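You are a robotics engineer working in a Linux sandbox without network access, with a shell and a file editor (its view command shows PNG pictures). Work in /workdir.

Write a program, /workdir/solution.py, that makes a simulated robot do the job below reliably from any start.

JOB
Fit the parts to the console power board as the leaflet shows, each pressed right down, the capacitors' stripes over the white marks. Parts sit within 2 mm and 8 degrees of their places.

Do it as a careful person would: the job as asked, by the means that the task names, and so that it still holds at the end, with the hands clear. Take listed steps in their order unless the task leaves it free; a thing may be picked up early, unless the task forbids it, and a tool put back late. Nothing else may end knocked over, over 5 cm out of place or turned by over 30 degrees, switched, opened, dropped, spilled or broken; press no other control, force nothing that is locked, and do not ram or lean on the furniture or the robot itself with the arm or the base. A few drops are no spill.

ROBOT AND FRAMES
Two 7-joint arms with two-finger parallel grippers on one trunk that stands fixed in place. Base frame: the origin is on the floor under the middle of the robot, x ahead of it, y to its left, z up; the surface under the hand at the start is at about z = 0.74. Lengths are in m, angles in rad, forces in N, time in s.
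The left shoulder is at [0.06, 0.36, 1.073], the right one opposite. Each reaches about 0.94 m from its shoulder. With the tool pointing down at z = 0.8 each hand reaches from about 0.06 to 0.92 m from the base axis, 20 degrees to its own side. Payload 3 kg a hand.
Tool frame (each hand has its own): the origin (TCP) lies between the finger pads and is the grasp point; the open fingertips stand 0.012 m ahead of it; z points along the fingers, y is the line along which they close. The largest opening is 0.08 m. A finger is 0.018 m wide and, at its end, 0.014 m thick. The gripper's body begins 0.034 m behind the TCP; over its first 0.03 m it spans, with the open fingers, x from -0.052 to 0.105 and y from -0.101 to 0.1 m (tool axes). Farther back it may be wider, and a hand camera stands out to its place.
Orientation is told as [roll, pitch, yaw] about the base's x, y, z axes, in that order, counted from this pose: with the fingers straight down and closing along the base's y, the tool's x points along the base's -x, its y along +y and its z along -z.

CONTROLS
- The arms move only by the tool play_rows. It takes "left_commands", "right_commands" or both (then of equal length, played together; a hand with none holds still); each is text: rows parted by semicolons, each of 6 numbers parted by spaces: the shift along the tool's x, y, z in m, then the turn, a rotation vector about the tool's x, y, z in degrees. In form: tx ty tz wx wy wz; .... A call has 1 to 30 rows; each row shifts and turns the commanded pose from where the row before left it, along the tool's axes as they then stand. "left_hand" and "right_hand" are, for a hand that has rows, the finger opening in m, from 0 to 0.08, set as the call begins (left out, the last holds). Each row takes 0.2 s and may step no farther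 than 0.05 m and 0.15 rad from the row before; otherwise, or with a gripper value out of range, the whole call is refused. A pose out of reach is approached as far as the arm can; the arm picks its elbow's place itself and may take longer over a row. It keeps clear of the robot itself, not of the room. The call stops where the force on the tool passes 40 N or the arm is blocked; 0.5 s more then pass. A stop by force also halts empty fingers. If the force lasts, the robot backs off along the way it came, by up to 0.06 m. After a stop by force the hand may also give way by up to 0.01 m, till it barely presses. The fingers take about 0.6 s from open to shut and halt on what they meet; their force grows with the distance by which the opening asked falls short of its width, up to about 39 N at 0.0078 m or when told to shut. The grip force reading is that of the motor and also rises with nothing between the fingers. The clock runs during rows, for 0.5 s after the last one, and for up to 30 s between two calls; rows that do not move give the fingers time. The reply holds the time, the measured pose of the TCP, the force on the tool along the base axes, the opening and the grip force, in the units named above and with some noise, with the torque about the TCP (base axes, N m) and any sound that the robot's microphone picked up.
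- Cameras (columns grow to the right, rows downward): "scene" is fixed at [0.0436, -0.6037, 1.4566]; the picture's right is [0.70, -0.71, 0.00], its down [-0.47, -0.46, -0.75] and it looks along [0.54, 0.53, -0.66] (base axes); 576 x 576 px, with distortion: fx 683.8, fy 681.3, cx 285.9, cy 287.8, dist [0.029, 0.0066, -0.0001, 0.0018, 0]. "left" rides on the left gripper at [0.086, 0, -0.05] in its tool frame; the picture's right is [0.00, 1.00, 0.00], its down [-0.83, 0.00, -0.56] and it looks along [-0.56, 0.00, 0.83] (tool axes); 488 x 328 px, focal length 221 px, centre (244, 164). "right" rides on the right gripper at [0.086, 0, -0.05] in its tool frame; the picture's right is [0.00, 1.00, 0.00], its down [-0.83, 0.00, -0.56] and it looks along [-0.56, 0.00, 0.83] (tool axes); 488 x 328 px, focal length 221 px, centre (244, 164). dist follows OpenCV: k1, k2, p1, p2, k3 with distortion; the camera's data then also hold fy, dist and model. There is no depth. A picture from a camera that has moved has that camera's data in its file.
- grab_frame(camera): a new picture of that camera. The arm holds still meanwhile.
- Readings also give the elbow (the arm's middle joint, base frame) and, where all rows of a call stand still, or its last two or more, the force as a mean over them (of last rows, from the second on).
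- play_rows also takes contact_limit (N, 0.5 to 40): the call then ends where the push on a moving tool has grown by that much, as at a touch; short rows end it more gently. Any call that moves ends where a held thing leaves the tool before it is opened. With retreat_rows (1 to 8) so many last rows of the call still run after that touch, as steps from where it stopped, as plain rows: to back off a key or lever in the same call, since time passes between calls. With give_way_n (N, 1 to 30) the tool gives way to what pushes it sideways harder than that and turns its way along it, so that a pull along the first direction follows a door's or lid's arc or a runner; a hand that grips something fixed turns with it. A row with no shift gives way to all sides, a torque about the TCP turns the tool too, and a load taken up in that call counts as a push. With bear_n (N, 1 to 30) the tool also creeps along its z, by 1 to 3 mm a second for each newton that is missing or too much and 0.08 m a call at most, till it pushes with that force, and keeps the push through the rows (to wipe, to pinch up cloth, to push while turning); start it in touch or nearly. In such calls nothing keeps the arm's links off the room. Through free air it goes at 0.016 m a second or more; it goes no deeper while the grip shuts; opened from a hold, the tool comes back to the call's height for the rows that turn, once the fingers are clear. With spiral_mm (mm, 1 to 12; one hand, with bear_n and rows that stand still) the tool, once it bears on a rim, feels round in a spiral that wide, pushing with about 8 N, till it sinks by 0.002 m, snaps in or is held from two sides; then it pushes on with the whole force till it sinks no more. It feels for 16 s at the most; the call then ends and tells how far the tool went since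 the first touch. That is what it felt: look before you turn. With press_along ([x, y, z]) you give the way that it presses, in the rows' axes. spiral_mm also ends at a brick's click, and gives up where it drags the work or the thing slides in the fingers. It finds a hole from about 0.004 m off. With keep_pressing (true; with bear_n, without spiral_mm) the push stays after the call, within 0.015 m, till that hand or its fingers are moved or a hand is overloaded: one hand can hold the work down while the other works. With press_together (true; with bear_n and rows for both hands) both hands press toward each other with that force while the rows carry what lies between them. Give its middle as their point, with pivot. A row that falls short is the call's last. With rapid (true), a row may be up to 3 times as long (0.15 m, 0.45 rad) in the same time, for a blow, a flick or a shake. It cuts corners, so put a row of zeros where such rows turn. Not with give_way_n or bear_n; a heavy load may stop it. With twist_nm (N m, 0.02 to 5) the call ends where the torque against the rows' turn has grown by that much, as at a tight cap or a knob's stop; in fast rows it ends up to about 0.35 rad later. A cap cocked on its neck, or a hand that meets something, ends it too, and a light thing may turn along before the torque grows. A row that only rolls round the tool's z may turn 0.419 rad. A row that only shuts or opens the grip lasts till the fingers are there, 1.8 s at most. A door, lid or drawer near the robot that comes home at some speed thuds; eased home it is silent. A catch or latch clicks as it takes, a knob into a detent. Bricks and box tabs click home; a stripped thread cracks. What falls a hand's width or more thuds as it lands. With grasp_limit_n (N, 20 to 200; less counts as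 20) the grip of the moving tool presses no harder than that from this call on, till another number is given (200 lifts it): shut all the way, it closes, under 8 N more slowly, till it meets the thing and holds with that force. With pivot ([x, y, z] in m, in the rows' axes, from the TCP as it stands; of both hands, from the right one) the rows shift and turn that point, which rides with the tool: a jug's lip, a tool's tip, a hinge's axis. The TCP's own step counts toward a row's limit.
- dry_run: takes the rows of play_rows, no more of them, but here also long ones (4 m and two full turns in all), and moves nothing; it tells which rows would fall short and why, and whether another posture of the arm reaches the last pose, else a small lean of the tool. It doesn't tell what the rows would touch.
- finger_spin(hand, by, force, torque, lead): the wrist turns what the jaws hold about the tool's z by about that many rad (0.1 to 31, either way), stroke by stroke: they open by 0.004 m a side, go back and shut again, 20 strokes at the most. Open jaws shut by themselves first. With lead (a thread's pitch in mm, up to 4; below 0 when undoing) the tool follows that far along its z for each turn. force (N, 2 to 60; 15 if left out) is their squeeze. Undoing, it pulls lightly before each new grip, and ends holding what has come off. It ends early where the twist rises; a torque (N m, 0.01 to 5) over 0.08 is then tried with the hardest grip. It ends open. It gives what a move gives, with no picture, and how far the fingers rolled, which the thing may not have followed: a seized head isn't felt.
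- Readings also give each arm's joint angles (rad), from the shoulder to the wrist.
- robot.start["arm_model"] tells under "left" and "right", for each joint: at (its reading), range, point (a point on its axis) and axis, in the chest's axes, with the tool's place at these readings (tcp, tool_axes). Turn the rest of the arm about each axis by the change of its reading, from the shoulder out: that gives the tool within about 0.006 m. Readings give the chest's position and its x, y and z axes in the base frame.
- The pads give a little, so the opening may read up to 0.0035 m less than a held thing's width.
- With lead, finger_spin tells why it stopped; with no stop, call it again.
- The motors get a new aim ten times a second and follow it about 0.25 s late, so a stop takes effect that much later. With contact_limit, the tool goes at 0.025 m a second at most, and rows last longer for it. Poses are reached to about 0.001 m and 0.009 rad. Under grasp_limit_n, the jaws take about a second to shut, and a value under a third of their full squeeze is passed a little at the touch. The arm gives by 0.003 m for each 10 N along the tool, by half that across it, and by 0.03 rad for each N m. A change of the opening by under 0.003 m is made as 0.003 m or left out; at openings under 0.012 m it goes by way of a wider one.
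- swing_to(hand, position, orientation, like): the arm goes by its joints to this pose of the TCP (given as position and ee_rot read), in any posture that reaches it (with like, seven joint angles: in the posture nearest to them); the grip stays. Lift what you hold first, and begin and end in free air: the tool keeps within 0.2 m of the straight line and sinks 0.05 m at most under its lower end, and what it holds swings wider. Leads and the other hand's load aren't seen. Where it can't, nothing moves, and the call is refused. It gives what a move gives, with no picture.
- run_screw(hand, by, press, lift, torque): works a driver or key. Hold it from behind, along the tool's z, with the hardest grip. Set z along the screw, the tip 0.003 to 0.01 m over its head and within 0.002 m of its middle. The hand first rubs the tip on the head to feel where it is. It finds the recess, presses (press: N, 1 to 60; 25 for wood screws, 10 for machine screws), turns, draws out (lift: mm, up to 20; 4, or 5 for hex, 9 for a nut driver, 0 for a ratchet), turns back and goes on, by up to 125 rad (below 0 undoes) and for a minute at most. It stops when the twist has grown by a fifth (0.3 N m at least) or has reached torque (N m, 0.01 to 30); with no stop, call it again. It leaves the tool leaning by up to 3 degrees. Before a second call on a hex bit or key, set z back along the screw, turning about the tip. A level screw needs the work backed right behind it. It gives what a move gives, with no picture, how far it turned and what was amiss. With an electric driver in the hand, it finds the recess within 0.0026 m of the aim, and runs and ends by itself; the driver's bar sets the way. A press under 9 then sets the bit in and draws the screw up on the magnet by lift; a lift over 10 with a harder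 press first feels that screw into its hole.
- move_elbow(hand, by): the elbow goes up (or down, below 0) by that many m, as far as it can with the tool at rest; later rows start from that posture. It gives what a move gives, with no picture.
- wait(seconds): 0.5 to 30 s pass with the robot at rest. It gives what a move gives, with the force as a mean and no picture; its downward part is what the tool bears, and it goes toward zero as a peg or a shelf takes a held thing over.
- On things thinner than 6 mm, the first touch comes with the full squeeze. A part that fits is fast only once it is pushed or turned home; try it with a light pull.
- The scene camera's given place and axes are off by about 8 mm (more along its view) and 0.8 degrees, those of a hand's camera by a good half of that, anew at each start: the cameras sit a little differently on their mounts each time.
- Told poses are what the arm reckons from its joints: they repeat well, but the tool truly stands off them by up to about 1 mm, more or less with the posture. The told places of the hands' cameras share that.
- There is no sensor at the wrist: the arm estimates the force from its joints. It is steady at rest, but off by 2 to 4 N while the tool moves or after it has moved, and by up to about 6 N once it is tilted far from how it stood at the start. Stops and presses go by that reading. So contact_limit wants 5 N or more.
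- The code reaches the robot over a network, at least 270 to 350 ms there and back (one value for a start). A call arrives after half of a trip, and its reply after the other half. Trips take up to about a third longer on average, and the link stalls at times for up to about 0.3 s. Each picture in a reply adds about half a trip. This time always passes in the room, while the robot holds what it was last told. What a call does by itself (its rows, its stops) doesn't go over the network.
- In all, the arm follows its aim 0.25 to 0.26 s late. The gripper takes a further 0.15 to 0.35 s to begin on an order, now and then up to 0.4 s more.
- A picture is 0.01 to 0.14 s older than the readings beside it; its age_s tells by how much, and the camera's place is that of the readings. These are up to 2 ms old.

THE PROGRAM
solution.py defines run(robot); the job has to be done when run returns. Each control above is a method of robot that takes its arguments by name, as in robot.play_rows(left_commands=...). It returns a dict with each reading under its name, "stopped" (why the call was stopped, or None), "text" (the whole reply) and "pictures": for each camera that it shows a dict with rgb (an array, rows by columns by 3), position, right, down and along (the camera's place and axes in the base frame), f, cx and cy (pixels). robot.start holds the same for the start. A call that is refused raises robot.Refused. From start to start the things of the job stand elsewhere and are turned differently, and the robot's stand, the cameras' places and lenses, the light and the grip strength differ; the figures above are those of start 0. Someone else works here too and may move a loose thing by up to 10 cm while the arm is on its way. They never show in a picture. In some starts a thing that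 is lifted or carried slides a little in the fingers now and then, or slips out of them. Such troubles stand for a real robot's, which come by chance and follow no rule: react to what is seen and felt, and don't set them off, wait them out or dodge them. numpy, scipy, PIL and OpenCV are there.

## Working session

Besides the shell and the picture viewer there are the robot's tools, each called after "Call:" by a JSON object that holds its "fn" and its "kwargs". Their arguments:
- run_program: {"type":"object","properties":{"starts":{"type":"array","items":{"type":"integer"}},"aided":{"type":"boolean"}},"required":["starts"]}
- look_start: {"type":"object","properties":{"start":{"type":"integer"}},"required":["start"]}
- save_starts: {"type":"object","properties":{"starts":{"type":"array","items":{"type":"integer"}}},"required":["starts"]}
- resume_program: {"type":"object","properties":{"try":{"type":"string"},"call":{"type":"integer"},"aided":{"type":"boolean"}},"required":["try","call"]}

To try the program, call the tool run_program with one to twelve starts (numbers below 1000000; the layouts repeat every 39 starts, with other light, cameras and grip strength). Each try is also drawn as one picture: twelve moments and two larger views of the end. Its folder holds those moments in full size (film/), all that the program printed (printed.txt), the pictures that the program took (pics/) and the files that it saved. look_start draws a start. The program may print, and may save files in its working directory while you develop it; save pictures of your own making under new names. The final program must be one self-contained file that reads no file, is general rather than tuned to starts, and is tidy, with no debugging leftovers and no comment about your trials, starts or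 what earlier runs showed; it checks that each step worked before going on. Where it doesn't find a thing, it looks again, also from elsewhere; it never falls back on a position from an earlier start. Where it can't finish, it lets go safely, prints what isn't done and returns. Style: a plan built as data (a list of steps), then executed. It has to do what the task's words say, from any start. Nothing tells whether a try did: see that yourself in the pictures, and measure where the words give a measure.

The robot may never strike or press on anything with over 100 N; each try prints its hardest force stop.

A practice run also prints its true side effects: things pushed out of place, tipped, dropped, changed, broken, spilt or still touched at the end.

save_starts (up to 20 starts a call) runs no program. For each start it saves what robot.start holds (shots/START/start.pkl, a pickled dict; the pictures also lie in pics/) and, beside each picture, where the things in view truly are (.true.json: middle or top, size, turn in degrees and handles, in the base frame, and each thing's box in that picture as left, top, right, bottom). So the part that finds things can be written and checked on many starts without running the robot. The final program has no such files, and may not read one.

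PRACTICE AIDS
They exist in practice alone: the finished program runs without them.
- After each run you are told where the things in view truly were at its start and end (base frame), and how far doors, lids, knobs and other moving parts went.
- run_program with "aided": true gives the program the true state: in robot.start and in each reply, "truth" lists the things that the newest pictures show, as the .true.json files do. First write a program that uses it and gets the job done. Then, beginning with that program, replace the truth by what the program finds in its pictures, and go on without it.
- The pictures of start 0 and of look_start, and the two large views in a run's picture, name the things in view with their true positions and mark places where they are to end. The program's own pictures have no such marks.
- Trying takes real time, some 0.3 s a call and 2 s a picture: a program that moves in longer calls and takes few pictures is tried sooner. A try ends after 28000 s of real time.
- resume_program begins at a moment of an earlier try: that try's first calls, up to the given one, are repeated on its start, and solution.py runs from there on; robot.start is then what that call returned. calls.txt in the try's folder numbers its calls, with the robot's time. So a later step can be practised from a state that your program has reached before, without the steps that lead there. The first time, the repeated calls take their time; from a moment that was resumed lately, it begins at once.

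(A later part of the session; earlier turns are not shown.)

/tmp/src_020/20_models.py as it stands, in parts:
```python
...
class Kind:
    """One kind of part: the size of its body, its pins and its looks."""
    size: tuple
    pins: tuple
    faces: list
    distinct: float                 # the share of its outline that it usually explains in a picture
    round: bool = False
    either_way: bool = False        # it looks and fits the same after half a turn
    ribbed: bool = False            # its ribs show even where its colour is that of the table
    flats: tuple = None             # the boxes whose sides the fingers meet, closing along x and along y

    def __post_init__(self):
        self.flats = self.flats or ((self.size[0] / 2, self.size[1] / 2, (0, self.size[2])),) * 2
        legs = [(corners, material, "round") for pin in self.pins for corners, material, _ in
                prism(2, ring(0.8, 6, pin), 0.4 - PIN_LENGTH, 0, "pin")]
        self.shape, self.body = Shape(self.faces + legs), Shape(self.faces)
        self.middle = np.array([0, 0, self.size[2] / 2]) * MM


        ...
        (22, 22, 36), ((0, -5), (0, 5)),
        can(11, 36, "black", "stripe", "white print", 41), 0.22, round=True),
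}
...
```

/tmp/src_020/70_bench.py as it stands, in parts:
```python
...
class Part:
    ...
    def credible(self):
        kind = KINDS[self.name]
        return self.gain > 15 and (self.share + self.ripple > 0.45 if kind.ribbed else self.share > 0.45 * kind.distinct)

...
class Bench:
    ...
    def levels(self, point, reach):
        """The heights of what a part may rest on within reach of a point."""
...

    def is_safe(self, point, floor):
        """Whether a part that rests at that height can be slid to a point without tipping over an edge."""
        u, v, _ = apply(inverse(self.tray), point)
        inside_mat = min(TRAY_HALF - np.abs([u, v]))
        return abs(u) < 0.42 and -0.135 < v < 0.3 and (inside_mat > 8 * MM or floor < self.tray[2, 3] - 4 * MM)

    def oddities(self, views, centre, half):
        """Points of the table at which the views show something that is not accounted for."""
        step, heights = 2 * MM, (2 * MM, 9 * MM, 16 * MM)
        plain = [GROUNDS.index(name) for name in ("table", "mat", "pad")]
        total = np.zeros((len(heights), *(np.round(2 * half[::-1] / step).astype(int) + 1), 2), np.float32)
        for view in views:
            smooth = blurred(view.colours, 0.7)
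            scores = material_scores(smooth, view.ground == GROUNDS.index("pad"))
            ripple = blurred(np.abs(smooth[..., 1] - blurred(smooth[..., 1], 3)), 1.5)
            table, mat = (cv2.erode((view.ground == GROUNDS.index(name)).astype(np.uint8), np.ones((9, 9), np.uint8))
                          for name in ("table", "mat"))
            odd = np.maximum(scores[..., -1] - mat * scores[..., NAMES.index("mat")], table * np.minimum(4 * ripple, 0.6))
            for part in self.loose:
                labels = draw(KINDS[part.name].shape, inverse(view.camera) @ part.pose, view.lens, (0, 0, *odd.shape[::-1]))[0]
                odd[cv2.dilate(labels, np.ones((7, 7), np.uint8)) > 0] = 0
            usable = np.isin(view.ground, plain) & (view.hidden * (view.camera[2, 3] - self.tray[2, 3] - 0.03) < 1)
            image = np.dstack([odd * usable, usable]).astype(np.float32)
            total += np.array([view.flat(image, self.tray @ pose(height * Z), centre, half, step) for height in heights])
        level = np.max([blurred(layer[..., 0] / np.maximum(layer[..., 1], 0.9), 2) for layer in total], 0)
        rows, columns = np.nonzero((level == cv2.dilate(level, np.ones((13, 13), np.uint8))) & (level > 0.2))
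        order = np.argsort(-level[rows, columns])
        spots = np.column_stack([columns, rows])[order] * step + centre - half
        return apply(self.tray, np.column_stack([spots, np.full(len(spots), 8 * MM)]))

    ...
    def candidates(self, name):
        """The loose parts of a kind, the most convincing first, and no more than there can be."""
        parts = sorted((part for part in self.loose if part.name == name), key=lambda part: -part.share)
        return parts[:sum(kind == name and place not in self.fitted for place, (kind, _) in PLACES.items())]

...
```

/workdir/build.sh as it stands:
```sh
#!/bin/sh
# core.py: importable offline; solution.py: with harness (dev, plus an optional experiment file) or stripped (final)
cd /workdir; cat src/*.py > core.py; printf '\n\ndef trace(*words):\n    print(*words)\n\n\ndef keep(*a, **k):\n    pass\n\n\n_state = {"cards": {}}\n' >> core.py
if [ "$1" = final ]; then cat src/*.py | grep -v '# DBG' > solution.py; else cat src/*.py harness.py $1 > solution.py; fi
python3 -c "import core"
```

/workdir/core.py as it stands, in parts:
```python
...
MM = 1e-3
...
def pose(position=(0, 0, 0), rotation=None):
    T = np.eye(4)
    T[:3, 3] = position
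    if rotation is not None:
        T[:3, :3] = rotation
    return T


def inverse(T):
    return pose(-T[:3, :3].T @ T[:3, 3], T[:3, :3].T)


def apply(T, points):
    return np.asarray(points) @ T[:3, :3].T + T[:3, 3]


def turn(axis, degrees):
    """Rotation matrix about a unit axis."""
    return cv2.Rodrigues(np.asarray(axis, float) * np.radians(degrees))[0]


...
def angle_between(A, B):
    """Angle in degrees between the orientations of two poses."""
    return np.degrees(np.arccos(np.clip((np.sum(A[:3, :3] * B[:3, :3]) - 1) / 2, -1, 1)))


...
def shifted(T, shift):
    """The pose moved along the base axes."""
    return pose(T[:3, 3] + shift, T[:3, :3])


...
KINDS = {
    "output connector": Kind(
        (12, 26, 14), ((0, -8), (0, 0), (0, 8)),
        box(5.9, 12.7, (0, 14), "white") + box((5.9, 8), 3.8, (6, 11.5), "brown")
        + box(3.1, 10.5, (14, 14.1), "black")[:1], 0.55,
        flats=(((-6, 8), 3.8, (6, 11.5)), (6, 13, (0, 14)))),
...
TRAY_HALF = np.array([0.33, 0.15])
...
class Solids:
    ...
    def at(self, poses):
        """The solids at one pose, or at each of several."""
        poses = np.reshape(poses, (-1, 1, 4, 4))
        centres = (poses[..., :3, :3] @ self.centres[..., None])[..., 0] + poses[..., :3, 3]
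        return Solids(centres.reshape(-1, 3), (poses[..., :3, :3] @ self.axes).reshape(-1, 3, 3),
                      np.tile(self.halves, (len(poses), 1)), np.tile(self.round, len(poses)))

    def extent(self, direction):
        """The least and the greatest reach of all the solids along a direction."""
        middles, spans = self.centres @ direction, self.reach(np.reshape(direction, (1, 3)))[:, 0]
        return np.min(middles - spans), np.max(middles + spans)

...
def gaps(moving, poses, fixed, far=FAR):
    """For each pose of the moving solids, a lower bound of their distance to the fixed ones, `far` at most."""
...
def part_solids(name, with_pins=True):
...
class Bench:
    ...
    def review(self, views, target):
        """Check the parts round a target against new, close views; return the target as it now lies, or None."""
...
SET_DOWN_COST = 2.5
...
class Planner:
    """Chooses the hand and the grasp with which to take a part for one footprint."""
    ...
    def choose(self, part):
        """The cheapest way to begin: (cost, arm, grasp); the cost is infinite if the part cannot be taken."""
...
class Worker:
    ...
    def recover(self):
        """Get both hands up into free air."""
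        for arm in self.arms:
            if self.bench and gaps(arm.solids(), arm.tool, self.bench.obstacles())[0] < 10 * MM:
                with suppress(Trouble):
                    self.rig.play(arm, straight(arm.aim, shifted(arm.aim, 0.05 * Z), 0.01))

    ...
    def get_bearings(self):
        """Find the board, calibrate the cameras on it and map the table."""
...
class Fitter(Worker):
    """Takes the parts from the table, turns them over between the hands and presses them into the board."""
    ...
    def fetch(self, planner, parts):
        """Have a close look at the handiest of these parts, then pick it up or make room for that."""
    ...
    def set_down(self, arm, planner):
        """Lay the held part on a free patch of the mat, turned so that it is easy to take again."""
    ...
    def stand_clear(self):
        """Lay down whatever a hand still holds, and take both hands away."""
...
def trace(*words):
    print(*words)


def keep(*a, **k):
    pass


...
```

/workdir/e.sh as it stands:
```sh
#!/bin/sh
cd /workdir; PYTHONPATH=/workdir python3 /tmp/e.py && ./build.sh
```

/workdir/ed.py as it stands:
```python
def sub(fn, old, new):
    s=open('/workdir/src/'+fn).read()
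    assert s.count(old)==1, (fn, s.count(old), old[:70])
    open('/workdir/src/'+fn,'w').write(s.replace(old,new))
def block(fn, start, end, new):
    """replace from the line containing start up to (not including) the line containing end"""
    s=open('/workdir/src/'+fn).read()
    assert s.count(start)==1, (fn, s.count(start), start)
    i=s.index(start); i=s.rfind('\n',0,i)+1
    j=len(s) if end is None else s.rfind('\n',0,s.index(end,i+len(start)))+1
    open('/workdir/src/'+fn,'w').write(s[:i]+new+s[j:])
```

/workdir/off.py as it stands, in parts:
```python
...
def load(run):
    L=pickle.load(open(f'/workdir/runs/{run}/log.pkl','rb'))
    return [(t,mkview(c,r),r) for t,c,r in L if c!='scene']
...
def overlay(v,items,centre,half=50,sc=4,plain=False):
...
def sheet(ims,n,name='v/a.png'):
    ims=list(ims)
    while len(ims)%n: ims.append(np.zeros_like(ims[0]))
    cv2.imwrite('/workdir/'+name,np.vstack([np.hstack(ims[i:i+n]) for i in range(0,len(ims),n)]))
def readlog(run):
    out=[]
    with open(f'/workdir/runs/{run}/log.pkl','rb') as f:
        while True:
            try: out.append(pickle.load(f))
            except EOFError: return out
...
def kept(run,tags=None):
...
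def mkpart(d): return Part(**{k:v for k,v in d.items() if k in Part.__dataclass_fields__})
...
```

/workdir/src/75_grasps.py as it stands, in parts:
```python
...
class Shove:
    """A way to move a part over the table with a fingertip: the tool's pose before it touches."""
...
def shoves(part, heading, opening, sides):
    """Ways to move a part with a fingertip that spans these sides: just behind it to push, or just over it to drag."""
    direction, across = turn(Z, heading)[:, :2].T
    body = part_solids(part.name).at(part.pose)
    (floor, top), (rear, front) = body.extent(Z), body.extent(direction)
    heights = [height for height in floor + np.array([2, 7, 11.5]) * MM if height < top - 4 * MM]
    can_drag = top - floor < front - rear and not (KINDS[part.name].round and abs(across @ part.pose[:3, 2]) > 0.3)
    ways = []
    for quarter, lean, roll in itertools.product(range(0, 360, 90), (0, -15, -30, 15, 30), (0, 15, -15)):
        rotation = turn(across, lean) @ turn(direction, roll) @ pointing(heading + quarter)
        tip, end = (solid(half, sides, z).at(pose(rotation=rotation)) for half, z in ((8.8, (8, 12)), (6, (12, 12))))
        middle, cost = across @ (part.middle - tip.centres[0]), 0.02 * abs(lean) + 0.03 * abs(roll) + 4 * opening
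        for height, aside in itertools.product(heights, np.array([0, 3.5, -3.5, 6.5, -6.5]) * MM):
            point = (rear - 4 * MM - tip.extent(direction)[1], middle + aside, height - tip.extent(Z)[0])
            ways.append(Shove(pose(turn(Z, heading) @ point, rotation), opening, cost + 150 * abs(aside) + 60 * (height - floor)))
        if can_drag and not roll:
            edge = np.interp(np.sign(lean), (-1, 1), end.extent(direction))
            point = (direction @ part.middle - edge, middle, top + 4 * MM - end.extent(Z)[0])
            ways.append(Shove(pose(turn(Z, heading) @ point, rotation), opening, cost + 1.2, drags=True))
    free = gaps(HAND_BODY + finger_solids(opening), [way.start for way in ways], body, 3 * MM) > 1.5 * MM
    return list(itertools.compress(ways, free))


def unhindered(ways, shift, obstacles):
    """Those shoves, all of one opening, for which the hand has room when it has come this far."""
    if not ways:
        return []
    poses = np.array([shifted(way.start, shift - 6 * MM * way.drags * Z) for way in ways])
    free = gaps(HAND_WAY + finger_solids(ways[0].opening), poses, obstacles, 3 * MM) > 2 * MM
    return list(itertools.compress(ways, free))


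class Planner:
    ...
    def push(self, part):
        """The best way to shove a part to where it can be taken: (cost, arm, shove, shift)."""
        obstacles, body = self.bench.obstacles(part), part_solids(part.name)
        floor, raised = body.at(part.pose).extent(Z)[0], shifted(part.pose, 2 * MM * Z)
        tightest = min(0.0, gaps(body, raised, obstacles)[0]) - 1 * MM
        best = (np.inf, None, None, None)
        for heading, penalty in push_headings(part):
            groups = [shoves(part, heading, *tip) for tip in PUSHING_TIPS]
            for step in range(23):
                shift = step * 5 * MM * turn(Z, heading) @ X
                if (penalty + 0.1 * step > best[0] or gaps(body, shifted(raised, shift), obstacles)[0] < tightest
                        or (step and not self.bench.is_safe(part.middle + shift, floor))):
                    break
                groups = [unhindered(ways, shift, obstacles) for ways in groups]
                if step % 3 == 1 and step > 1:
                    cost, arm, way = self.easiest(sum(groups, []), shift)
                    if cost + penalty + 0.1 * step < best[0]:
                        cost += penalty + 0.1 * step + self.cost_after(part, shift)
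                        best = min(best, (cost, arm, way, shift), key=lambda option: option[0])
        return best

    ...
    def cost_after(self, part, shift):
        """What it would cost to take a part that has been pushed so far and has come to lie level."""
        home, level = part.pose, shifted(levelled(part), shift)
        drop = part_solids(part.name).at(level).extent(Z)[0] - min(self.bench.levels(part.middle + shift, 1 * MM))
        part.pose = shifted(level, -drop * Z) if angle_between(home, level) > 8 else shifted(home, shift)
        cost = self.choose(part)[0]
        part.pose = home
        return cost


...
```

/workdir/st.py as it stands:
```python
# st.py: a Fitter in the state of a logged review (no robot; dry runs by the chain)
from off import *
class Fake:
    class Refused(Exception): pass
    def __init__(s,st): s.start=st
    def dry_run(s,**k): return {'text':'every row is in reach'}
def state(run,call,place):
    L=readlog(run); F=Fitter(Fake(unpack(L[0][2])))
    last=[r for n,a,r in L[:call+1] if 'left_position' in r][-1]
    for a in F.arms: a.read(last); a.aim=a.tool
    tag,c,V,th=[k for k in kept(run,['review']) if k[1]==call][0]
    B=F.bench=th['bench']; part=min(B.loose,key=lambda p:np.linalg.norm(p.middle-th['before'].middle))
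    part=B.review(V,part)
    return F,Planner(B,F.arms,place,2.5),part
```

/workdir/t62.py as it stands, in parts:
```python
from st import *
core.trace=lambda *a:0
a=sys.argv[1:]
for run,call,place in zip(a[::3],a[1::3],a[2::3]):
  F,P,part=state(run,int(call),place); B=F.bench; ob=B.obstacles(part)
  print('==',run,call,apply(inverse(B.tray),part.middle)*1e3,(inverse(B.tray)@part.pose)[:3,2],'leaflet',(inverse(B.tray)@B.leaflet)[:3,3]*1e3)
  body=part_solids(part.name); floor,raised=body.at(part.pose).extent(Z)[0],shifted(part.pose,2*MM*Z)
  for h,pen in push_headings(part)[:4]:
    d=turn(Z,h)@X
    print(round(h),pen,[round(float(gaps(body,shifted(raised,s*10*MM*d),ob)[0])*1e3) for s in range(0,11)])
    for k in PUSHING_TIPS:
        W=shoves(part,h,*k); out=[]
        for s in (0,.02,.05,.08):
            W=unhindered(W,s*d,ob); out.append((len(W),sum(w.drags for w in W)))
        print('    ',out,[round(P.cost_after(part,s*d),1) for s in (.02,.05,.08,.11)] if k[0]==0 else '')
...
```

```bash
cd /workdir && export OMP_NUM_THREADS=1 OPENBLAS_NUM_THREADS=1; cat > /tmp/e.py <<'E'
from ed import *
block('70_bench.py', "    def is_safe(self, point, floor):", "    def oddities(", '''    def risk(self, point, floor):
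        """The cost of sliding a part that rests at that height to a point: it may tip over an edge of the mat or table."""
        u, v, _ = apply(inverse(self.tray), point)
        if not (abs(u) < 0.42 and -0.135 < v < 0.3):
            return np.inf
        return 3.0 * (min(TRAY_HALF - np.abs([u, v])) < 8 * MM and floor > self.tray[2, 3] - 4 * MM)

''')
sub('75_grasps.py', '''                if (penalty + 0.1 * step > best[0] or gaps(body, shifted(raised, shift), obstacles)[0] < tightest
                        or (step and not self.bench.is_safe(part.middle + shift, floor))):
                    break
''', '''                effort = penalty + 0.1 * step + (self.bench.risk(part.middle + shift, floor) if step else 0.0)
                if effort >= best[0] or gaps(body, shifted(raised, shift), obstacles)[0] < tightest:
                    break
''')
sub('75_grasps.py', '''                    if cost + penalty + 0.1 * step < best[0]:
                        cost += penalty + 0.1 * step + self.cost_after(part, shift)
''', '''                    if cost + effort < best[0]:
                        cost += effort + self.cost_after(part, shift)
''')
sub('75_grasps.py', "shift - 6 * MM * way.drags * Z", "shift - 4 * MM * way.drags * Z")
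sub('75_grasps.py', '''        if can_drag and not roll:
            edge = np.interp(np.sign(lean), (-1, 1), end.extent(direction))
            point = (direction @ part.middle - edge, middle, top + 4 * MM - end.extent(Z)[0])
            ways.append(Shove(pose(turn(Z, heading) @ point, rotation), opening, cost + 1.2, drags=True))
''', '''        for ahead in (0, 0.2) if can_drag and not roll else ():
            edge = np.interp(np.sign(lean), (-1, 1), end.extent(direction)) - ahead * (front - rear)
            point = (direction @ part.middle - edge, middle, top + 4 * MM - end.extent(Z)[0])
            ways.append(Shove(pose(turn(Z, heading) @ point, rotation), opening, cost + 1.2 + ahead, drags=True))
''')
sub('75_grasps.py', '''        drop = part_solids(part.name).at(level).extent(Z)[0] - min(self.bench.levels(part.middle + shift, 1 * MM))
        part.pose = shifted(level, -drop * Z) if angle_between(home, level) > 8 else shifted(home, shift)
''', '''        drop = part_solids(part.name).at(level).extent(Z)[0] - min(self.bench.levels(part.middle + shift, 1 * MM))
        part.pose = shifted(level, -drop * Z) if angle_between(home, level) > 8 or drop > 4 * MM else shifted(home, shift)
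''')
E
./e.sh; tail -22 o1.txt | cut -c1-200; cat >> t62.py <<'E'
  print([(p.name,(apply(inverse(B.tray),p.middle)*1e3).round()) for p in B.loose if np.linalg.norm(p.middle-part.middle)<.15])
E
(python t62.py 020_start54 551 C6 020_start55 567 C6 020_start59 299 L1 020_start65 290 L1> o2.txt 2>&1 &); python t62.py 020_start67 504 C6 020_start67 514 C6 020_start67 524 C6 020_start67 545 C6 | grep -v "^   "; sleep 45; grep -v "^   " o2.txt
```

```text
159 3 [2, 2, 2, 2, -4, -7, -7, -5, 0, -1, -5]
     [(1, 0), (1, 0), (0, 0), (0, 0)] [inf, np.float64(8.3), np.float64(2.3), inf]
     [(1, 0), (1, 0), (0, 0), (0, 0)] 
     [(1, 0), (1, 0), (0, 0), (0, 0)] 
249 3 [2, 2, 2, 2, 2, 2, 2, -1, -1, 2, 2]
     [(12, 0), (12, 0), (12, 0), (10, 0)] [inf, inf, np.float64(5.6), np.float64(0.9)]
     [(24, 0), (24, 0), (24, 0), (24, 0)] 
     [(9, 0), (9, 0), (9, 0), (5, 0)] 
== 020_start59 299 [-170.02  127.06   11.6 ] [-0.89  0.46  0.02] leaflet [  0.7 160.5  -8. ]
62 0 [3, 3, 3, 3, 3, 3, 1, 1, 1, 3, 6]
     [(37, 2), (20, 2), (6, 0), (3, 0)] [inf, inf, inf, np.f019_start7 633 C6 old 8.8 8.8 10.5 | new 8.2 9.6 0.5 8.8 ('left', 'drag', 0.08, [-25.0, -25.0]) 19s
019_start7 649 C6 old 9.6 9.6 11.2 | new 9.6 10.0 0.9 9.5 ('left', 'drag', 0.08, [-24.0, -26.0]) 12s
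019_start7 664 C6 old 11.3 9.8 11.4 | new 10.6 9.8 0.9 9.2 ('left', 'drag', 0.08, [-24.0, -26.0]) 13s
, 1), (1, 1)] 
242 0 [3, 3, 3, 3, -5, -13, -16, -16, -16, -16, -16]
     [(24, 2), (12, 2), (11, 1), (0, 0)] [inf, inf, inf, inf]
     [(5, 4), (5, 4), (2, 1), (0, 0)] 
     [(25, 3), (21, 2), (6, 0), (0, 0)] 
332 0 [3, 3, 3, -5, -14, -22, -15, -7, 1, 3, 3]
     [(82, 4), (27, 2), (5, 0), (0, 0)] [inf, inf, inf, inf]
     [(63, 1), (11, 0), (0, 0), (0, 0)] 
     [(63, 3), (12, 1), (0, 0), (0, 0)] 
== 020_start67 504 [-242.86  170.21   -0.34] [ 0.88 -0.47  0.01] leaflet [  0.  161.2  -8. ]
-118 0 [1, 1, -2, -6, -6, -6, -7, -7, -7, -7, -7]
62 0 [1, 1, 1, 1, 1, 1, 1, 1, 1, -3, -11]
-73 3 [1, 1, -1, -6, -6, -7, -7, -7, -7, -7, -7]
17 3 [1, 1, 1, 1, 1, 1, 1, 1, 1, 1, 1]
[('large capacitor', array([-270.,  162.,   10.])), ('large capacitor', array([-349.,  233.,    6.])), ('small capacitor', array([-243.,  170.,   -0.]))]
== 020_start67 514 [-242.79  170.8    -0.38] [ 0.87 -0.5   0.  ] leaflet [  0.  161.2  -8. ]
-120 0 [2, 2, -2, -6, -6, -6, -6, -6, -6, -6, -6]
60 0 [2, 2, 2, 2, 2, 2, 2, 2, 2, -5, -11]
-75 3 [2, 2, -1, -7, -6, -6, -6, -6, -6, -6, -6]
15 3 [2, 2, 2, 2, 2, 2, 2, 2, 2, 2, 2]
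[('large capacitor', array([-349.,  233.,    6.])), ('large capacitor', array([-270.,  162.,   10.])), ('large capacitor', array([-322.,  275.,    3.])), ('small capacitor', array([-243.,  171.,   -0.]))]
== 020_start67 524 [-243.04  170.47   -0.62] [ 0.87 -0.49  0.01] leaflet [  0.  161.2  -8. ]
-119 0 [1, 1, -2, -7, -7, -7, -7, -7, -7, -7, -7]
61 0 [1, 1, 1, 1, 1, 1, 1, 1, 1, -4, -11]
-74 3 [1, 1, -1, -7, -7, -7, -7, -7, -7, -7, -7]
16 3 [1, 1, 1, 1, 1, 1, 1, 1, 1, 1, 1]
[('large capacitor', array([-349.,  233.,    6.])), ('large capacitor', array([-322.,  275.,    3.])), ('large capacitor', array([-270.,  162.,   10.])), ('small capacitor', array([-243.,  170.,   -1.]))]
== 020_start67 545 [-242.85  170.27   -0.51] [ 0.87 -0.49  0.01] leaflet [  0.  161.2  -8. ]
-119 0 [1, 1, -3, -6, -6, -7, -7, -7, -7, -7, -7]
61 0 [1, 1, 1, 0, 1, 1, 1, 1, 1, -6, -9]
-74 3 [1, 1, -1, -7, -7, -7, -7, -7, -7, -7, -7]
16 3 [1, 1, 1, 1, 1, 1, 1, 1, 1, 1, 1]
[('large capacitor', array([-322.,  275.,    3.])), ('large capacitor', array([-270.,  164.,    8.])), ('large capacitor', array([-346.,  221.,   16.])), ('small capacitor', array([-243.,  170.,   -1.]))]
== 020_start54 551 [-308.8   131.96    7.49] [-0.98  0.21 -0.02] leaflet [ -0.7 161.2  -8. ]
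78 0 [1, 1, 1, 2, 5, 9, 9, 9, 9, 9, 9]
258 0 [1, 1, 1, 1, 1, 1, 1, 1, 1, 1, 1]
123 3 [1, 1, 1, 2, 2, 7, 9, 9, 9, 9, 9]
213 3 [1, 1, 1, 1, -5, -8, -8, -8, -8, 0, 1]
6.554087301587306 False (np.float64(77.88548864812537), array([ 0., -0.,  0.])) 0.08 [0.01 0.06 0.  ] [5.3, 12.2, 12.2, 12.4, 14.6, 14.6] True
[('large capacitor', array([-281.,  166.,    4.])), ('small capacitor', array([-309.,  132.,    7.]))]
== 020_start55 567 [164.12 134.     7.92] [-0.91 -0.41 -0.01] leaflet [  0.  161.9  -8. ]
114 0 [2, 2, 2, 2, -1, -9, -13, -17, -17, -17, -17]
294 0 [2, 2, 2, 2, 2, 2, 2, 2, 4, 8, 10]
159 3 [2, 2, 2, 2, -4, -7, -7, -5, 0, -1, -5]
249 3 [2, 2, 2, 2, 2, 2, 2, -1, -1, 2, 2]
7.65422249540432 False (np.float64(23.853249841419128), array([ 0.11, -0.24,  0.  ])) 0.0 [ 0.04 -0.1   0.  ] [5.1, 7.9, 20.9, 30.0, 30.0, 30.0] True
[('large capacitor', array([259.,  61.,  10.])), ('small capacitor', array([164., 134.,   8.]))]
== 020_start59 299 [-170.02  127.06   11.6 ] [-0.89  0.46  0.02] leaflet [  0.7 160.5  -8. ]
62 0 [3, 3, 3, 3, 3, 3, 1, 1, 1, 3, 6]
152 0 [3, 3, -2, -3, -3, -3, -6, -5, -5, 3, -4]
242 0 [3, 3, 3, 3, -5, -13, -16, -16, -16, -16, -16]
332 0 [3, 3, 3, -5, -14, -22, -15, -7, 1, 3, 3]
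[('small capacitor', array([-252.,   74.,    7.])), ('copper choke', array([-170.,  127.,   12.]))]
== 020_start65 290 [-180.06  118.23   10.95] [ 0.92 -0.4   0.01] leaflet [  0.69 159.2   -8.  ]
-113 0 [2, 2, -1, -5, -6, -6, -10, -16, -17, -17, -17]
-23 0 [2, 2, 2, 2, -7, -15, -21, -12, -3, 2, 2]
67 0 [2, 2, 2, 2, 2, -4, -10, -16, -15, -11, -7]
157 0 [2, 0, 0, -4, -5, -7, -6, -3, 0, -6, -7]
9.199553838009118 False (np.float64(-23.44048412232741), array([-0.1 , -0.24,  0.  ])) 0.0 [-0.02  0.01  0.  ] [6.1, 19.9, 28.2, 30.0, 30.0, 30.0] True
[('small capacitor', array([-239.,   64.,    8.])), ('large capacitor', array([-219.,  175.,   15.])), ('copper choke', array([-180.,  118.,   11.]))]
```

```bash
cd /workdir && export OMP_NUM_THREADS=1 OPENBLAS_NUM_THREADS=1; cat src/40_fit.py; cat > t63.py <<'E'
from st import *
core.trace=lambda *a:0
ims=[]
for run,call in (('020_start67',504),('020_start54',551),('020_start65',290)):
    tag,c,V,th=[k for k in kept(run,['review']) if k[1]==call][0]
    B=th['bench']; part=min(B.loose,key=lambda p:np.linalg.norm(p.middle-th['before'].middle)); part=B.review(V,part)
    for p in B.loose:
        if p.name=='large capacitor':
            print(run,(apply(inverse(B.tray),p.middle)*1e3).round(),round(p.gain),round(p.share,2),round(p.ripple,2),round(p.merit),p.planted)
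            if np.linalg.norm(p.middle-part.middle)<.15:
                for v in V[:2]: ims.append(overlay(v,[(KINDS[p.name].shape,p.pose)],p.middle,60,2))
sheet(ims,4)
E
python t63.py
```

```text
# ----------------------------------------------------------------- fitting shapes to pictures


NEAREST = 0.01
GROUNDS = ("beyond", "other", "table", "mat", "pad", "board", "jaw")


def cut_off(corners):
    """What is left of a face, given in a camera's frame, in front of the lens."""
    kept = []
    for a, b in zip(corners, np.roll(corners, -1, 0)):
        if a[2] >= NEAREST:
            kept.append(a)
        if (a[2] < NEAREST) != (b[2] < NEAREST):
            kept.append(a + (b - a) * (NEAREST - a[2]) / (b[2] - a[2]))
    return np.reshape(kept, (-1, 3))


def draw(shape, local, lens, window, fine=1):
    """Labels and inverse depths of a shape, posed in a camera's frame, in a window of pixels."""
    left, top, width, height = window
    f = lens[0] * fine
    centre = (lens[1:] - (left, top) + 0.5) * fine - 0.5

    def fixed_point(points):
        return np.round(16 * (f * points[:, :2] / np.maximum(points[:, 2:], NEAREST) + centre)).astype(np.int32)

    corners = apply(local, shape.corners)
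    fixed, all_in_front = fixed_point(corners), corners[:, 2].min() >= NEAREST
    normals = shape.normals @ local[:3, :3].T
    levels = np.sum(normals * apply(local, shape.anchors), axis=1)
    labels = np.zeros((height * fine, width * fine), np.uint8)
    nearness = np.zeros(labels.shape, np.float32)
    columns = ((np.arange(width * fine) - centre[0]) / f).astype(np.float32)
    rows = ((np.arange(height * fine) - centre[1]) / f).astype(np.float32)
    for index in np.flatnonzero(levels < -2e-4):
        span = slice(*shape.spans[index])
        outline = fixed[span] if all_in_front else fixed_point(cut_off(corners[span]))
        if len(outline) < 3:
            continue
        x0, y0 = np.maximum(outline.min(0) >> 4, 0)
        x1, y1 = np.minimum((outline.max(0) >> 4) + 2, labels.shape[::-1])
        if x1 <= x0 or y1 <= y0:
            continue
        mask = np.zeros((y1 - y0, x1 - x0), np.uint8)
        cv2.fillConvexPoly(mask, outline - (x0 << 4, y0 << 4), 1, shift=4)
        a, b, c = (normals[index] / levels[index]).astype(np.float32)
        near = (a * columns[x0:x1] + c) + (b * rows[y0:y1])[:, None]
        front = (near > nearness[y0:y1, x0:x1]) & mask.view(bool)
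        np.copyto(nearness[y0:y1, x0:x1], near, where=front)
        np.copyto(labels[y0:y1, x0:x1], np.uint8(shape.labels[index]), where=front)
    return labels, nearness


def blurred(image, sigma):
    return cv2.GaussianBlur(image, (0, 0), sigma, borderType=cv2.BORDER_REPLICATE)


def filled_in(image, known, sigma):
    """The image smoothed over its known pixels and carried on into the others."""
    weight = known.astype(np.float32)
    stack = np.dstack([image * weight[..., None], weight])
    total = blurred(stack, sigma)
    for share in (1e-2, 1e-4, 1e-6):
        stack = cv2.resize(stack, None, fx=0.4, fy=0.4, interpolation=cv2.INTER_AREA)
        total += share * cv2.resize(blurred(stack, sigma), weight.shape[::-1], interpolation=cv2.INTER_LINEAR)
        if min(stack.shape[:2]) < 3:
            break
    return total[..., :-1] / (total[..., -1:] + 1e-12)


def contrast(change, colour):
    """A change of colour in units of what shading and grain can cause: brightness and two hues."""
    level = colour.mean(-1) + 0.02
    step = change.mean(-1)
    hue = change - (step / level)[..., None] * colour
    hue_spread = 0.06 + 0.06 * level
    return np.stack([step / (0.05 + 0.13 * level), (hue[..., 0] - hue[..., 1]) / hue_spread,
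                     (hue[..., 2] - 0.5 * (hue[..., 0] + hue[..., 1])) / (1.4 * hue_spread)], -1)


def mismatch(seen, expected):
    """From 0 for like colours to 1 for unlike ones."""
    square = np.sum(contrast(seen - expected, expected) ** 2, -1)
    return square / (square + 4)


def nearest_shade(seen, material, play=0.0, dim=1.0):
    """The colour nearest to the one seen that the material can have; `dim` allows for deeper shadow."""
    colour, darkest, brightest = MATERIALS[material]
    colour = np.array(colour, np.float32)
    shade = np.clip(seen.mean(-1, keepdims=True) / colour.mean(), dim * darkest, brightest)
    limit = play * shade * colour.mean()
    return shade * colour + np.clip(seen - shade * colour, -limit, limit)


def mat_colour(views):
    """The colour in which a camera shows the mat, which then serves as its grey card."""
    pixels = np.vstack([blurred(view.rgb.astype(np.float32), 2)[::4, ::4].reshape(-1, 3) for view in views]) + 1
    ratios = pixels / pixels[:, 1:2]
    usual = np.array(MATERIALS["mat"][0])
    for reach in (0.12, 0.06, 0.04):
        green = np.all(np.abs(ratios - usual) < reach, axis=1) & (pixels[:, 1] > 30)
        usual = np.median(ratios[green], 0)
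    return usual * np.median(pixels[green, 1])


def balanced(rgb, card, even_out):
    """The picture in the colours of MATERIALS; `even_out` also lifts the shadows that lie on the mat."""
    mat = np.array(MATERIALS["mat"][0], np.float32)
    image = rgb * (mat / card).astype(np.float32)
    if even_out:
        small = cv2.resize(image, None, fx=0.25, fy=0.25, interpolation=cv2.INTER_AREA)
        green = np.all(np.abs(small / (small[..., 1:2] + 1e-3) - mat) < 0.045, axis=-1) & (small[..., 1] > 0.35)
        green = cv2.erode(green.astype(np.uint8), np.ones((3, 3), np.uint8)).astype(np.float32)
        sums = blurred(np.dstack([green * small[..., 1], green]), 4)
        sums += 0.03 * blurred(sums, 16) + 1e-4
        image /= cv2.resize(sums[..., 0] / sums[..., 1], image.shape[1::-1])[..., None]
    return image


def finger_nearness(view, tool, opening):
    """Inverse depth of a hand's fingers over the whole picture, drawn a little too large."""
    window = (0, 0, *view.rgb.shape[1::-1])
    nearness = draw(finger_shape(opening), inverse(view.camera) @ tool, view.lens, window)[1]
    return cv2.dilate(nearness, np.ones((3, 3), np.uint8))


def background(view, window, known, wanted):
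    """What a window of a picture would show at the wanted pixels, judged by the known ones on the same ground."""
    colours = filled_in(view.colours[window], known, 2.0)
    if view.ground is not None:
        for ground in ("beyond", "table", "mat", "jaw"):
            on = view.ground[window] == GROUNDS.index(ground)
            if np.any(on & wanted) and 20 < np.sum(on & known) < np.sum(known):
                colours[on] = filled_in(view.colours[window], on & known, 2.0)[on]
        colours[on] = nearest_shade(colours[on], "black", 0.04, view.dim)
    return colours[wanted]


def compare(shape, T, view, soften=0.0, steps=True, whole=None):
    """How well a posed shape explains a picture; as a piece of a `whole`, its faces may have any colour but its pins.

    Returns three areas in mm2 (what it explains better than the surroundings would, what it covers, and how much
    of that is finely patterned), and the normal equations for a step of the pose in the base frame."""
    fine = 2 if soften else 3
    sigma = np.hypot(0.75, soften)
    rim = int(1.5 + 1.5 * sigma)
    local = inverse(view.camera) @ T
    pixels, depths = view.project(apply(T, (whole or shape).corners))
    x0, y0 = np.maximum(pixels.min(0) - rim - 5, 0).astype(int)
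    x1, y1 = np.minimum(pixels.max(0) + rim + 6, view.rgb.shape[1::-1]).astype(int)
    if depths.min() < 0.03 or x1 - x0 < 20 or y1 - y0 < 20:
        return np.zeros(3), np.zeros((6, 6)), np.zeros(6)
    size = (x1 - x0, y1 - y0)
    labels, nearness = draw(shape, local, view.lens, (x0, y0, *size), fine)
    if whole not in (None, shape):
        nearness = draw(whole, local, view.lens, (x0, y0, *size), fine)[1]
    sharp = view.colours[y0:y1, x0:x1]
    picture = blurred(sharp, soften) if soften else sharp
    coarse = labels[fine // 2::fine, fine // 2::fine]
    nearness = nearness[fine // 2::fine, fine // 2::fine]
    around = np.ones((2 * rim + 1,) * 2, np.uint8)
    reach = cv2.dilate(nearness, around)
    nearness = np.where(nearness > 0, cv2.dilate(nearness, around[:3, :3]), reach)
    usable = (reach > 0) & ~(view.hidden[y0:y1, x0:x1] > nearness)

    inner = cv2.erode(coarse, around[:3, :3]) == cv2.dilate(coarse, around[:3, :3])
    weight = ((0.03 + inner) * usable).ravel()
    count = len(shape.materials) + 1
    total = np.bincount(coarse.ravel(), weight, count) + 1e-6
    means = np.column_stack([np.bincount(coarse.ravel(), weight * sharp[..., c].ravel(), count) for c in range(3)])
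    table = np.zeros((count, 4), np.float32)
    for label, material in enumerate(shape.materials, 1):
        play = 2.0 if whole and material != "pin" else 0.07
        table[label] = (*nearest_shade(means[label] / total[label], material, play, view.dim), 1)
    layer = blurred(cv2.resize(table[labels], size, interpolation=cv2.INTER_AREA), sigma)
    behind = background(view, np.s_[y0:y1, x0:x1], reach == 0, usable)
    seen, cover = picture[usable], layer[usable][:, 3]
    expected = layer[usable][:, :3] + (1 - cover[:, None]) * behind
    depth = 1 / nearness[usable]
    cell = (depth / view.lens[0] / MM) ** 2
    without, within = mismatch(seen, behind), mismatch(seen, expected)
    telling = np.ones(len(seen))
    if view.ground is not None:
        for ground, material in (("pad", "black"), ("other", "grey"), ("jaw", "black")):
            on = view.ground[y0:y1, x0:x1][usable] == GROUNDS.index(ground)
            seen_odd, expected_odd = (mismatch(c[on], nearest_shade(c[on], material, 0.04, view.dim)) for c in (seen, expected))
            without[on] = np.minimum(without[on], seen_odd)
            within[on] = np.minimum(within[on], np.maximum(seen_odd, expected_odd))
        telling[on] = np.minimum(1, 5 * np.maximum(seen_odd, expected_odd))
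    level = np.log(picture.mean(-1) + 0.05)
    ripple = (level - blurred(level, 2.0))[usable] ** 2
    areas = np.array([without - within, cover * telling, (cover > 0.9) * ripple / (ripple + 0.08 ** 2)]) @ cell
    if not steps:
        return areas, None, None

    rows, columns = np.nonzero(usable)
    rays = np.column_stack([(columns + x0 - view.lens[1]) / view.lens[0],
                            (rows + y0 - view.lens[2]) / view.lens[0], np.ones(len(rows))])
    slopes = []
    for dx, dy in ((1, 0), (0, 1)):
        slope = cv2.Sobel(layer, cv2.CV_32F, dx, dy, ksize=1, scale=0.5)[usable]
        slopes.append(contrast(slope[:, :3] - slope[:, 3:] * behind, expected))
    error = contrast(seen - expected, expected)
    trust = telling / (1 + np.sum(error ** 2, -1) / 4)
    along = np.stack([slopes[0], slopes[1], -slopes[0] * rays[:, :1] - slopes[1] * rays[:, 1:2]], -1)
    along = -(along * (view.lens[0] / depth)[:, None, None]) @ view.camera[:3, :3].T
    lever = apply(view.camera, rays * depth[:, None]) - apply(T, shape.corners.mean(0))
    jacobian = np.concatenate([along, np.cross(lever[:, None], along)], -1)
    jacobian = (jacobian * np.sqrt(trust)[:, None, None]).reshape(-1, 6)
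    error = (error * np.sqrt(trust)[:, None]).ravel()
    return areas, jacobian.T @ jacobian, jacobian.T @ error


def fit_shape(shape, T, views, spread=(5, 5, 3, 15, 15, 30), axes=np.eye(3), stages=(2, 2, 2, 1, 1, 1, 0, 0, 0, 0)):
    """The pose near T at which a shape fits the pictures best, and the areas of `compare` for each picture.

    `spread` is the doubt about T along and about the given axes, in mm and degrees."""
    centre = shape.corners.mean(0)
    basis = np.kron(np.eye(2), axes)
    scale = np.r_[np.array(spread[:3]) * MM, np.radians(spread[3:])]
    prior = basis @ np.diag(60 / scale ** 2) @ basis.T
    start = T
    for soften in stages:
        results = [compare(shape, T, view, soften) for view in views]
        off = np.r_[apply(T, centre) - apply(start, centre), to_vector(T @ inverse(start))[3:]]
        step = 1.4 * np.linalg.solve(sum(r[1] for r in results) + 1.4 * prior, sum(r[2] for r in results) - prior @ off)
        step /= max(1.0, np.linalg.norm(step[:3]) / (2 * MM), np.linalg.norm(step[3:]) / 0.2)
        T = pose(apply(T, centre)) @ from_vector(step) @ pose(-apply(T, centre)) @ T
    return T, np.array([compare(shape, T, view, steps=False)[0] for view in views])

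020_start67 [-290.   -2.   11.] 254 0.3 0.62 1193 False
020_start67 [244. -82.  11.] 301 0.37 0.48 657 False
020_start67 [-270.  162.   10.] 140 0.18 0.27 140 False
020_start67 [-349.  233.    6.] 29 0.12 0.03 58 False
020_start54 [275. -68.  11.] 332 0.38 0.62 784 False
020_start54 [-168.   50.   11.] 205 0.25 0.54 414 False
020_start54 [-281.  166.    4.] 289 0.36 0.1 290 False
020_start65 [-236.  -24.   11.] 207 0.26 0.56 481 False
020_start65 [218. -17.  11.] 273 0.32 0.53 547 False
020_start65 [-219.  175.   15.] 104 0.15 0.19 104 False
```

View /workdir/v/a.png

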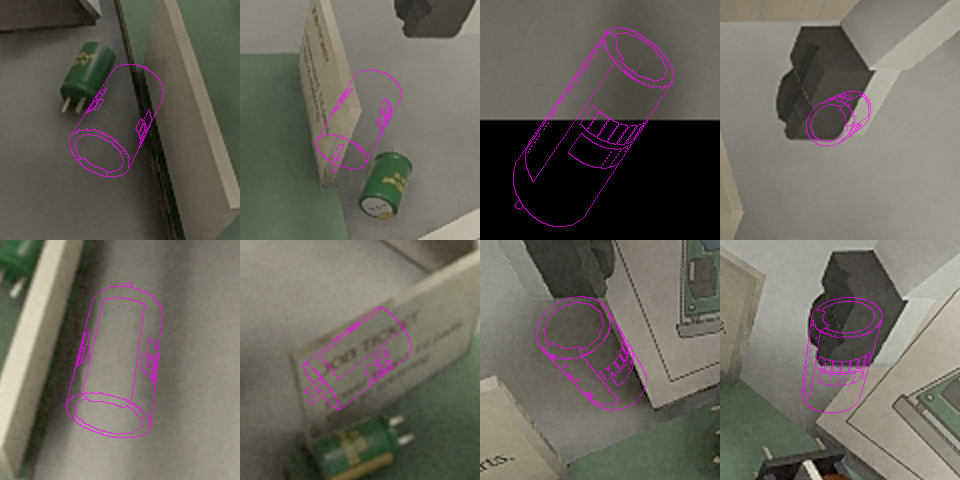

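```bash
cd /workdir && export OMP_NUM_THREADS=1 OPENBLAS_NUM_THREADS=1; cat > t64.py <<'E'
# stats of real and phantom loose parts in kept benches
from off import *
import glob, collections
S=collections.defaultdict(list)
for d in sorted(glob.glob(f'runs/{sys.argv[1]}*')):
    run=d[5:]; L=readlog(run); seen=set()
    ever=[(i,t) for i,(n,a,r) in enumerate(L) for t in r.get('truth',[]) if t['name'] in KINDS]
    with open(f'{d}/keep.pkl','rb') as f:
        while True:
            try: tag,call,slim,things=pickle.loads(zlib.decompress(pickle.load(f)))
            except EOFError: break
            if tag!='review': continue
            for p in things['bench']['loose']:
                p=mkpart(p); key=(p.name,round(p.gain,3))
                if key in seen or p.share==1: continue
                seen.add(key)
                m=[t for i,t in ever if i<=call and np.linalg.norm(t['centre']-p.middle)<.014]
                kind='real' if any(t['name']==p.name for t in m) else 'other' if any(i>call-40 and i<=call and np.linalg.norm(t['centre']-p.middle)<.02 for i,t in ever) else 'phantom'
                S[p.name,kind,p.planted].append((p.gain,p.share,p.ripple,run[-2:],call,apply(inverse(things['bench']['tray']),p.middle)*1e3))
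for k in sorted(S):
    a=np.array([x[:3] for x in S[k]])
    print(k,len(a),'gain',np.percentile(a[:,0],[0,5,50,100]).round(),'share',np.percentile(a[:,1],[0,5,50,100]),'ripple',np.percentile(a[:,2],[0,5,50,95,100]))
pickle.dump(dict(S),open('/tmp/S.pkl','wb'))
E
python t64.py 020
```

```text
('bridge rectifier', 'phantom', False) 7 gain [ 15.  16.  20. 100.] share [0.06 0.06 0.09 0.28] ripple [0.03 0.06 0.16 0.44 0.44]
('bridge rectifier', 'real', True) 14 gain [25. 26. 32. 66.] share [0.1  0.1  0.12 0.23] ripple [0.32 0.36 0.42 0.46 0.46]
('copper choke', 'real', False) 20 gain [190. 254. 335. 425.] share [0.27 0.32 0.44 0.51] ripple [0.51 0.52 0.56 0.6  0.63]
('disc varistor', 'real', True) 16 gain [53. 54. 65. 82.] share [0.26 0.27 0.34 0.4 ] ripple [0.25 0.26 0.31 0.34 0.35]
('film capacitor', 'phantom', False) 1 gain [338. 338. 338. 338.] share [0.59 0.59 0.59 0.59] ripple [0.36 0.36 0.36 0.36 0.36]
('film capacitor', 'real', False) 15 gain [375. 412. 464. 516.] share [0.64 0.64 0.72 0.79] ripple [0.21 0.23 0.38 0.43 0.44]
('film capacitor', 'real', True) 1 gain [312. 312. 312. 312.] share [0.67 0.67 0.67 0.67] ripple [0.29 0.29 0.29 0.29 0.29]
('large capacitor', 'phantom', False) 38 gain [ 29.  84. 148. 296.] share [0.11 0.12 0.19 0.52] ripple [0.02 0.03 0.16 0.26 0.27]
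('large capacitor', 'real', False) 46 gain [150. 186. 280. 446.] share [0.19 0.24 0.32 0.45] ripple [0.39 0.43 0.54 0.64 0.67]
('large capacitor', 'real', True) 7 gain [110. 124. 190. 295.] share [0.18 0.2  0.25 0.34] ripple [0.43 0.44 0.54 0.6  0.61]
('mains connector', 'phantom', False) 1 gain [76. 76. 76. 76.] share [0.22 0.22 0.22 0.22] ripple [0.04 0.04 0.04 0.04 0.04]
('mains connector', 'real', False) 14 gain [210. 210. 279. 351.] share [0.37 0.4  0.47 0.53] ripple [0.27 0.29 0.41 0.44 0.45]
('output connector', 'phantom', False) 1 gain [80. 80. 80. 80.] share [0.25 0.25 0.25 0.25] ripple [0.06 0.06 0.06 0.06 0.06]
('output connector', 'real', False) 12 gain [280. 286. 369. 419.] share [0.5  0.51 0.66 0.8 ] ripple [0.37 0.4  0.49 0.55 0.56]
('small capacitor', 'phantom', False) 2 gain [32. 35. 64. 96.] share [0.09 0.1  0.17 0.25] ripple [0.37 0.37 0.43 0.49 0.49]
('small capacitor', 'real', False) 90 gain [ 33.  65. 116. 187.] share [0.11 0.17 0.25 0.37] ripple [0.29 0.39 0.49 0.55 0.57]
('small capacitor', 'real', True) 10 gain [137. 138. 146. 203.] share [0.31 0.32 0.38 0.44] ripple [0.38 0.39 0.53 0.55 0.55]
('transformer', 'phantom', False) 2 gain [274. 283. 367. 460.] share [0.3  0.31 0.33 0.36] ripple [0.21 0.21 0.21 0.22 0.22]
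('transformer', 'real', False) 20 gain [467. 486. 629. 789.] share [0.43 0.43 0.53 0.58] ripple [0.36 0.37 0.43 0.55 0.55]
('transistor heat sink', 'phantom', False) 1 gain [112. 112. 112. 112.] share [0.29 0.29 0.29 0.29] ripple [0.49 0.49 0.49 0.49 0.49]
('transistor heat sink', 'real', False) 23 gain [185. 220. 538. 944.] share [0.14 0.15 0.45 0.69] ripple [0.43 0.44 0.57 0.68 0.77]
```

```bash
cd /workdir && export OMP_NUM_THREADS=1 OPENBLAS_NUM_THREADS=1; cat > t65.py <<'E'
from off import *
import glob, collections
S=collections.defaultdict(list)
for d in sorted(glob.glob(f'runs/{sys.argv[1]}*')):
    with open(f'{d}/keep.pkl','rb') as f:
        while True:
            try: tag,call,slim,things=pickle.loads(zlib.decompress(pickle.load(f)))
            except EOFError: break
            if tag in('hover','measure','slide'): p=things['before' if tag=='hover' else 'after']; S[tag,p['name']].append(p['ripple'])
for k in sorted(S): print(k,len(S[k]),np.percentile(S[k],[0,5,50,100]))
E
python t65.py 020
```

```text
('hover', 'copper choke') 13 [0.46 0.47 0.52 0.59]
('hover', 'film capacitor') 12 [0.24 0.25 0.28 0.33]
('hover', 'large capacitor') 22 [0.41 0.42 0.5  0.54]
('hover', 'mains connector') 15 [0.25 0.27 0.32 0.38]
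('hover', 'output connector') 15 [0.33 0.33 0.38 0.41]
('hover', 'small capacitor') 41 [0.35 0.38 0.44 0.52]
('hover', 'transformer') 12 [0.36 0.37 0.41 0.46]
('hover', 'transistor heat sink') 10 [0.57 0.57 0.67 0.73]
('measure', 'copper choke') 10 [0.5  0.51 0.53 0.62]
('measure', 'film capacitor') 12 [0.21 0.22 0.32 0.36]
('measure', 'large capacitor') 20 [0.47 0.55 0.61 0.65]
('measure', 'mains connector') 12 [0.59 0.6  0.72 0.77]
('measure', 'output connector') 12 [0.58 0.62 0.73 0.78]
('measure', 'small capacitor') 35 [0.36 0.39 0.51 0.63]
('measure', 'transistor heat sink') 10 [0.44 0.45 0.47 0.76]
('slide', 'bridge rectifier') 12 [0.24 0.24 0.37 0.49]
('slide', 'copper choke') 11 [0.4  0.4  0.45 0.53]
('slide', 'disc varistor') 12 [0.2  0.28 0.39 0.45]
('slide', 'film capacitor') 13 [0.14 0.14 0.17 0.28]
('slide', 'large capacitor') 22 [0.47 0.48 0.54 0.64]
('slide', 'mains connector') 12 [0.25 0.26 0.31 0.48]
('slide', 'output connector') 12 [0.3  0.34 0.44 0.5 ]
('slide', 'small capacitor') 39 [0.39 0.43 0.5  0.58]
('slide', 'transformer') 11 [0.26 0.27 0.32 0.45]
('slide', 'transistor heat sink') 10 [0.27 0.27 0.3  0.42]
```

```bash
cd /workdir && export OMP_NUM_THREADS=1 OPENBLAS_NUM_THREADS=1; cat > /tmp/e.py <<'E'
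from ed import *
sub('70_bench.py', '''        return self.gain > 15 and (self.share + self.ripple > 0.45 if kind.ribbed else self.share > 0.45 * kind.distinct)''',
'''        distinct = self.share + self.ripple > 0.45 if kind.ribbed else self.share > 0.45 * kind.distinct
        return distinct and self.gain > 15 and self.ripple > kind.pattern''')
sub('20_models.py', '''    flats: tuple = None  ''', '''    pattern: float = 0.08           # the least share of its outline that shows a fine pattern, as no shadow does
    flats: tuple = None  ''')
sub('20_models.py', '''"white print", 41), 0.22, round=True),''', '''"white print", 41), 0.22, round=True, pattern=0.3),''')
E
./e.sh; cat > x5.py <<'E'


def _run(robot):
    fitter = Fitter(robot)
    fitter.get_bearings()
    bench = fitter.bench
    for place in ("J2", "C1", "L1", "C6"):
        planner = Planner(bench, fitter.arms, place, SET_DOWN_COST)
        hard = max(bench.candidates(planner.name), key=lambda part: planner.choose(part)[0])
        trace("HARD", place, hard.middle * 1e3, planner.choose(hard)[0])
        if planner.choose(hard)[0] < 6:
            continue
        for _ in range(4):
            hard = min(bench.candidates(planner.name), key=lambda part: np.linalg.norm(part.middle - hard.middle))
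            try:
                fitter.fetch(planner, [hard])
            except Trouble as trouble:
                trace("TROUBLE", trouble)
                fitter.setbacks += 1
                fitter.recover()
            arm = next((arm for arm in fitter.arms if arm.load), None)
            if arm:
                fitter.set_down(arm, planner)
                break
    fitter.stand_clear()
E
./build.sh x5.py
```

```text
(no output)
```

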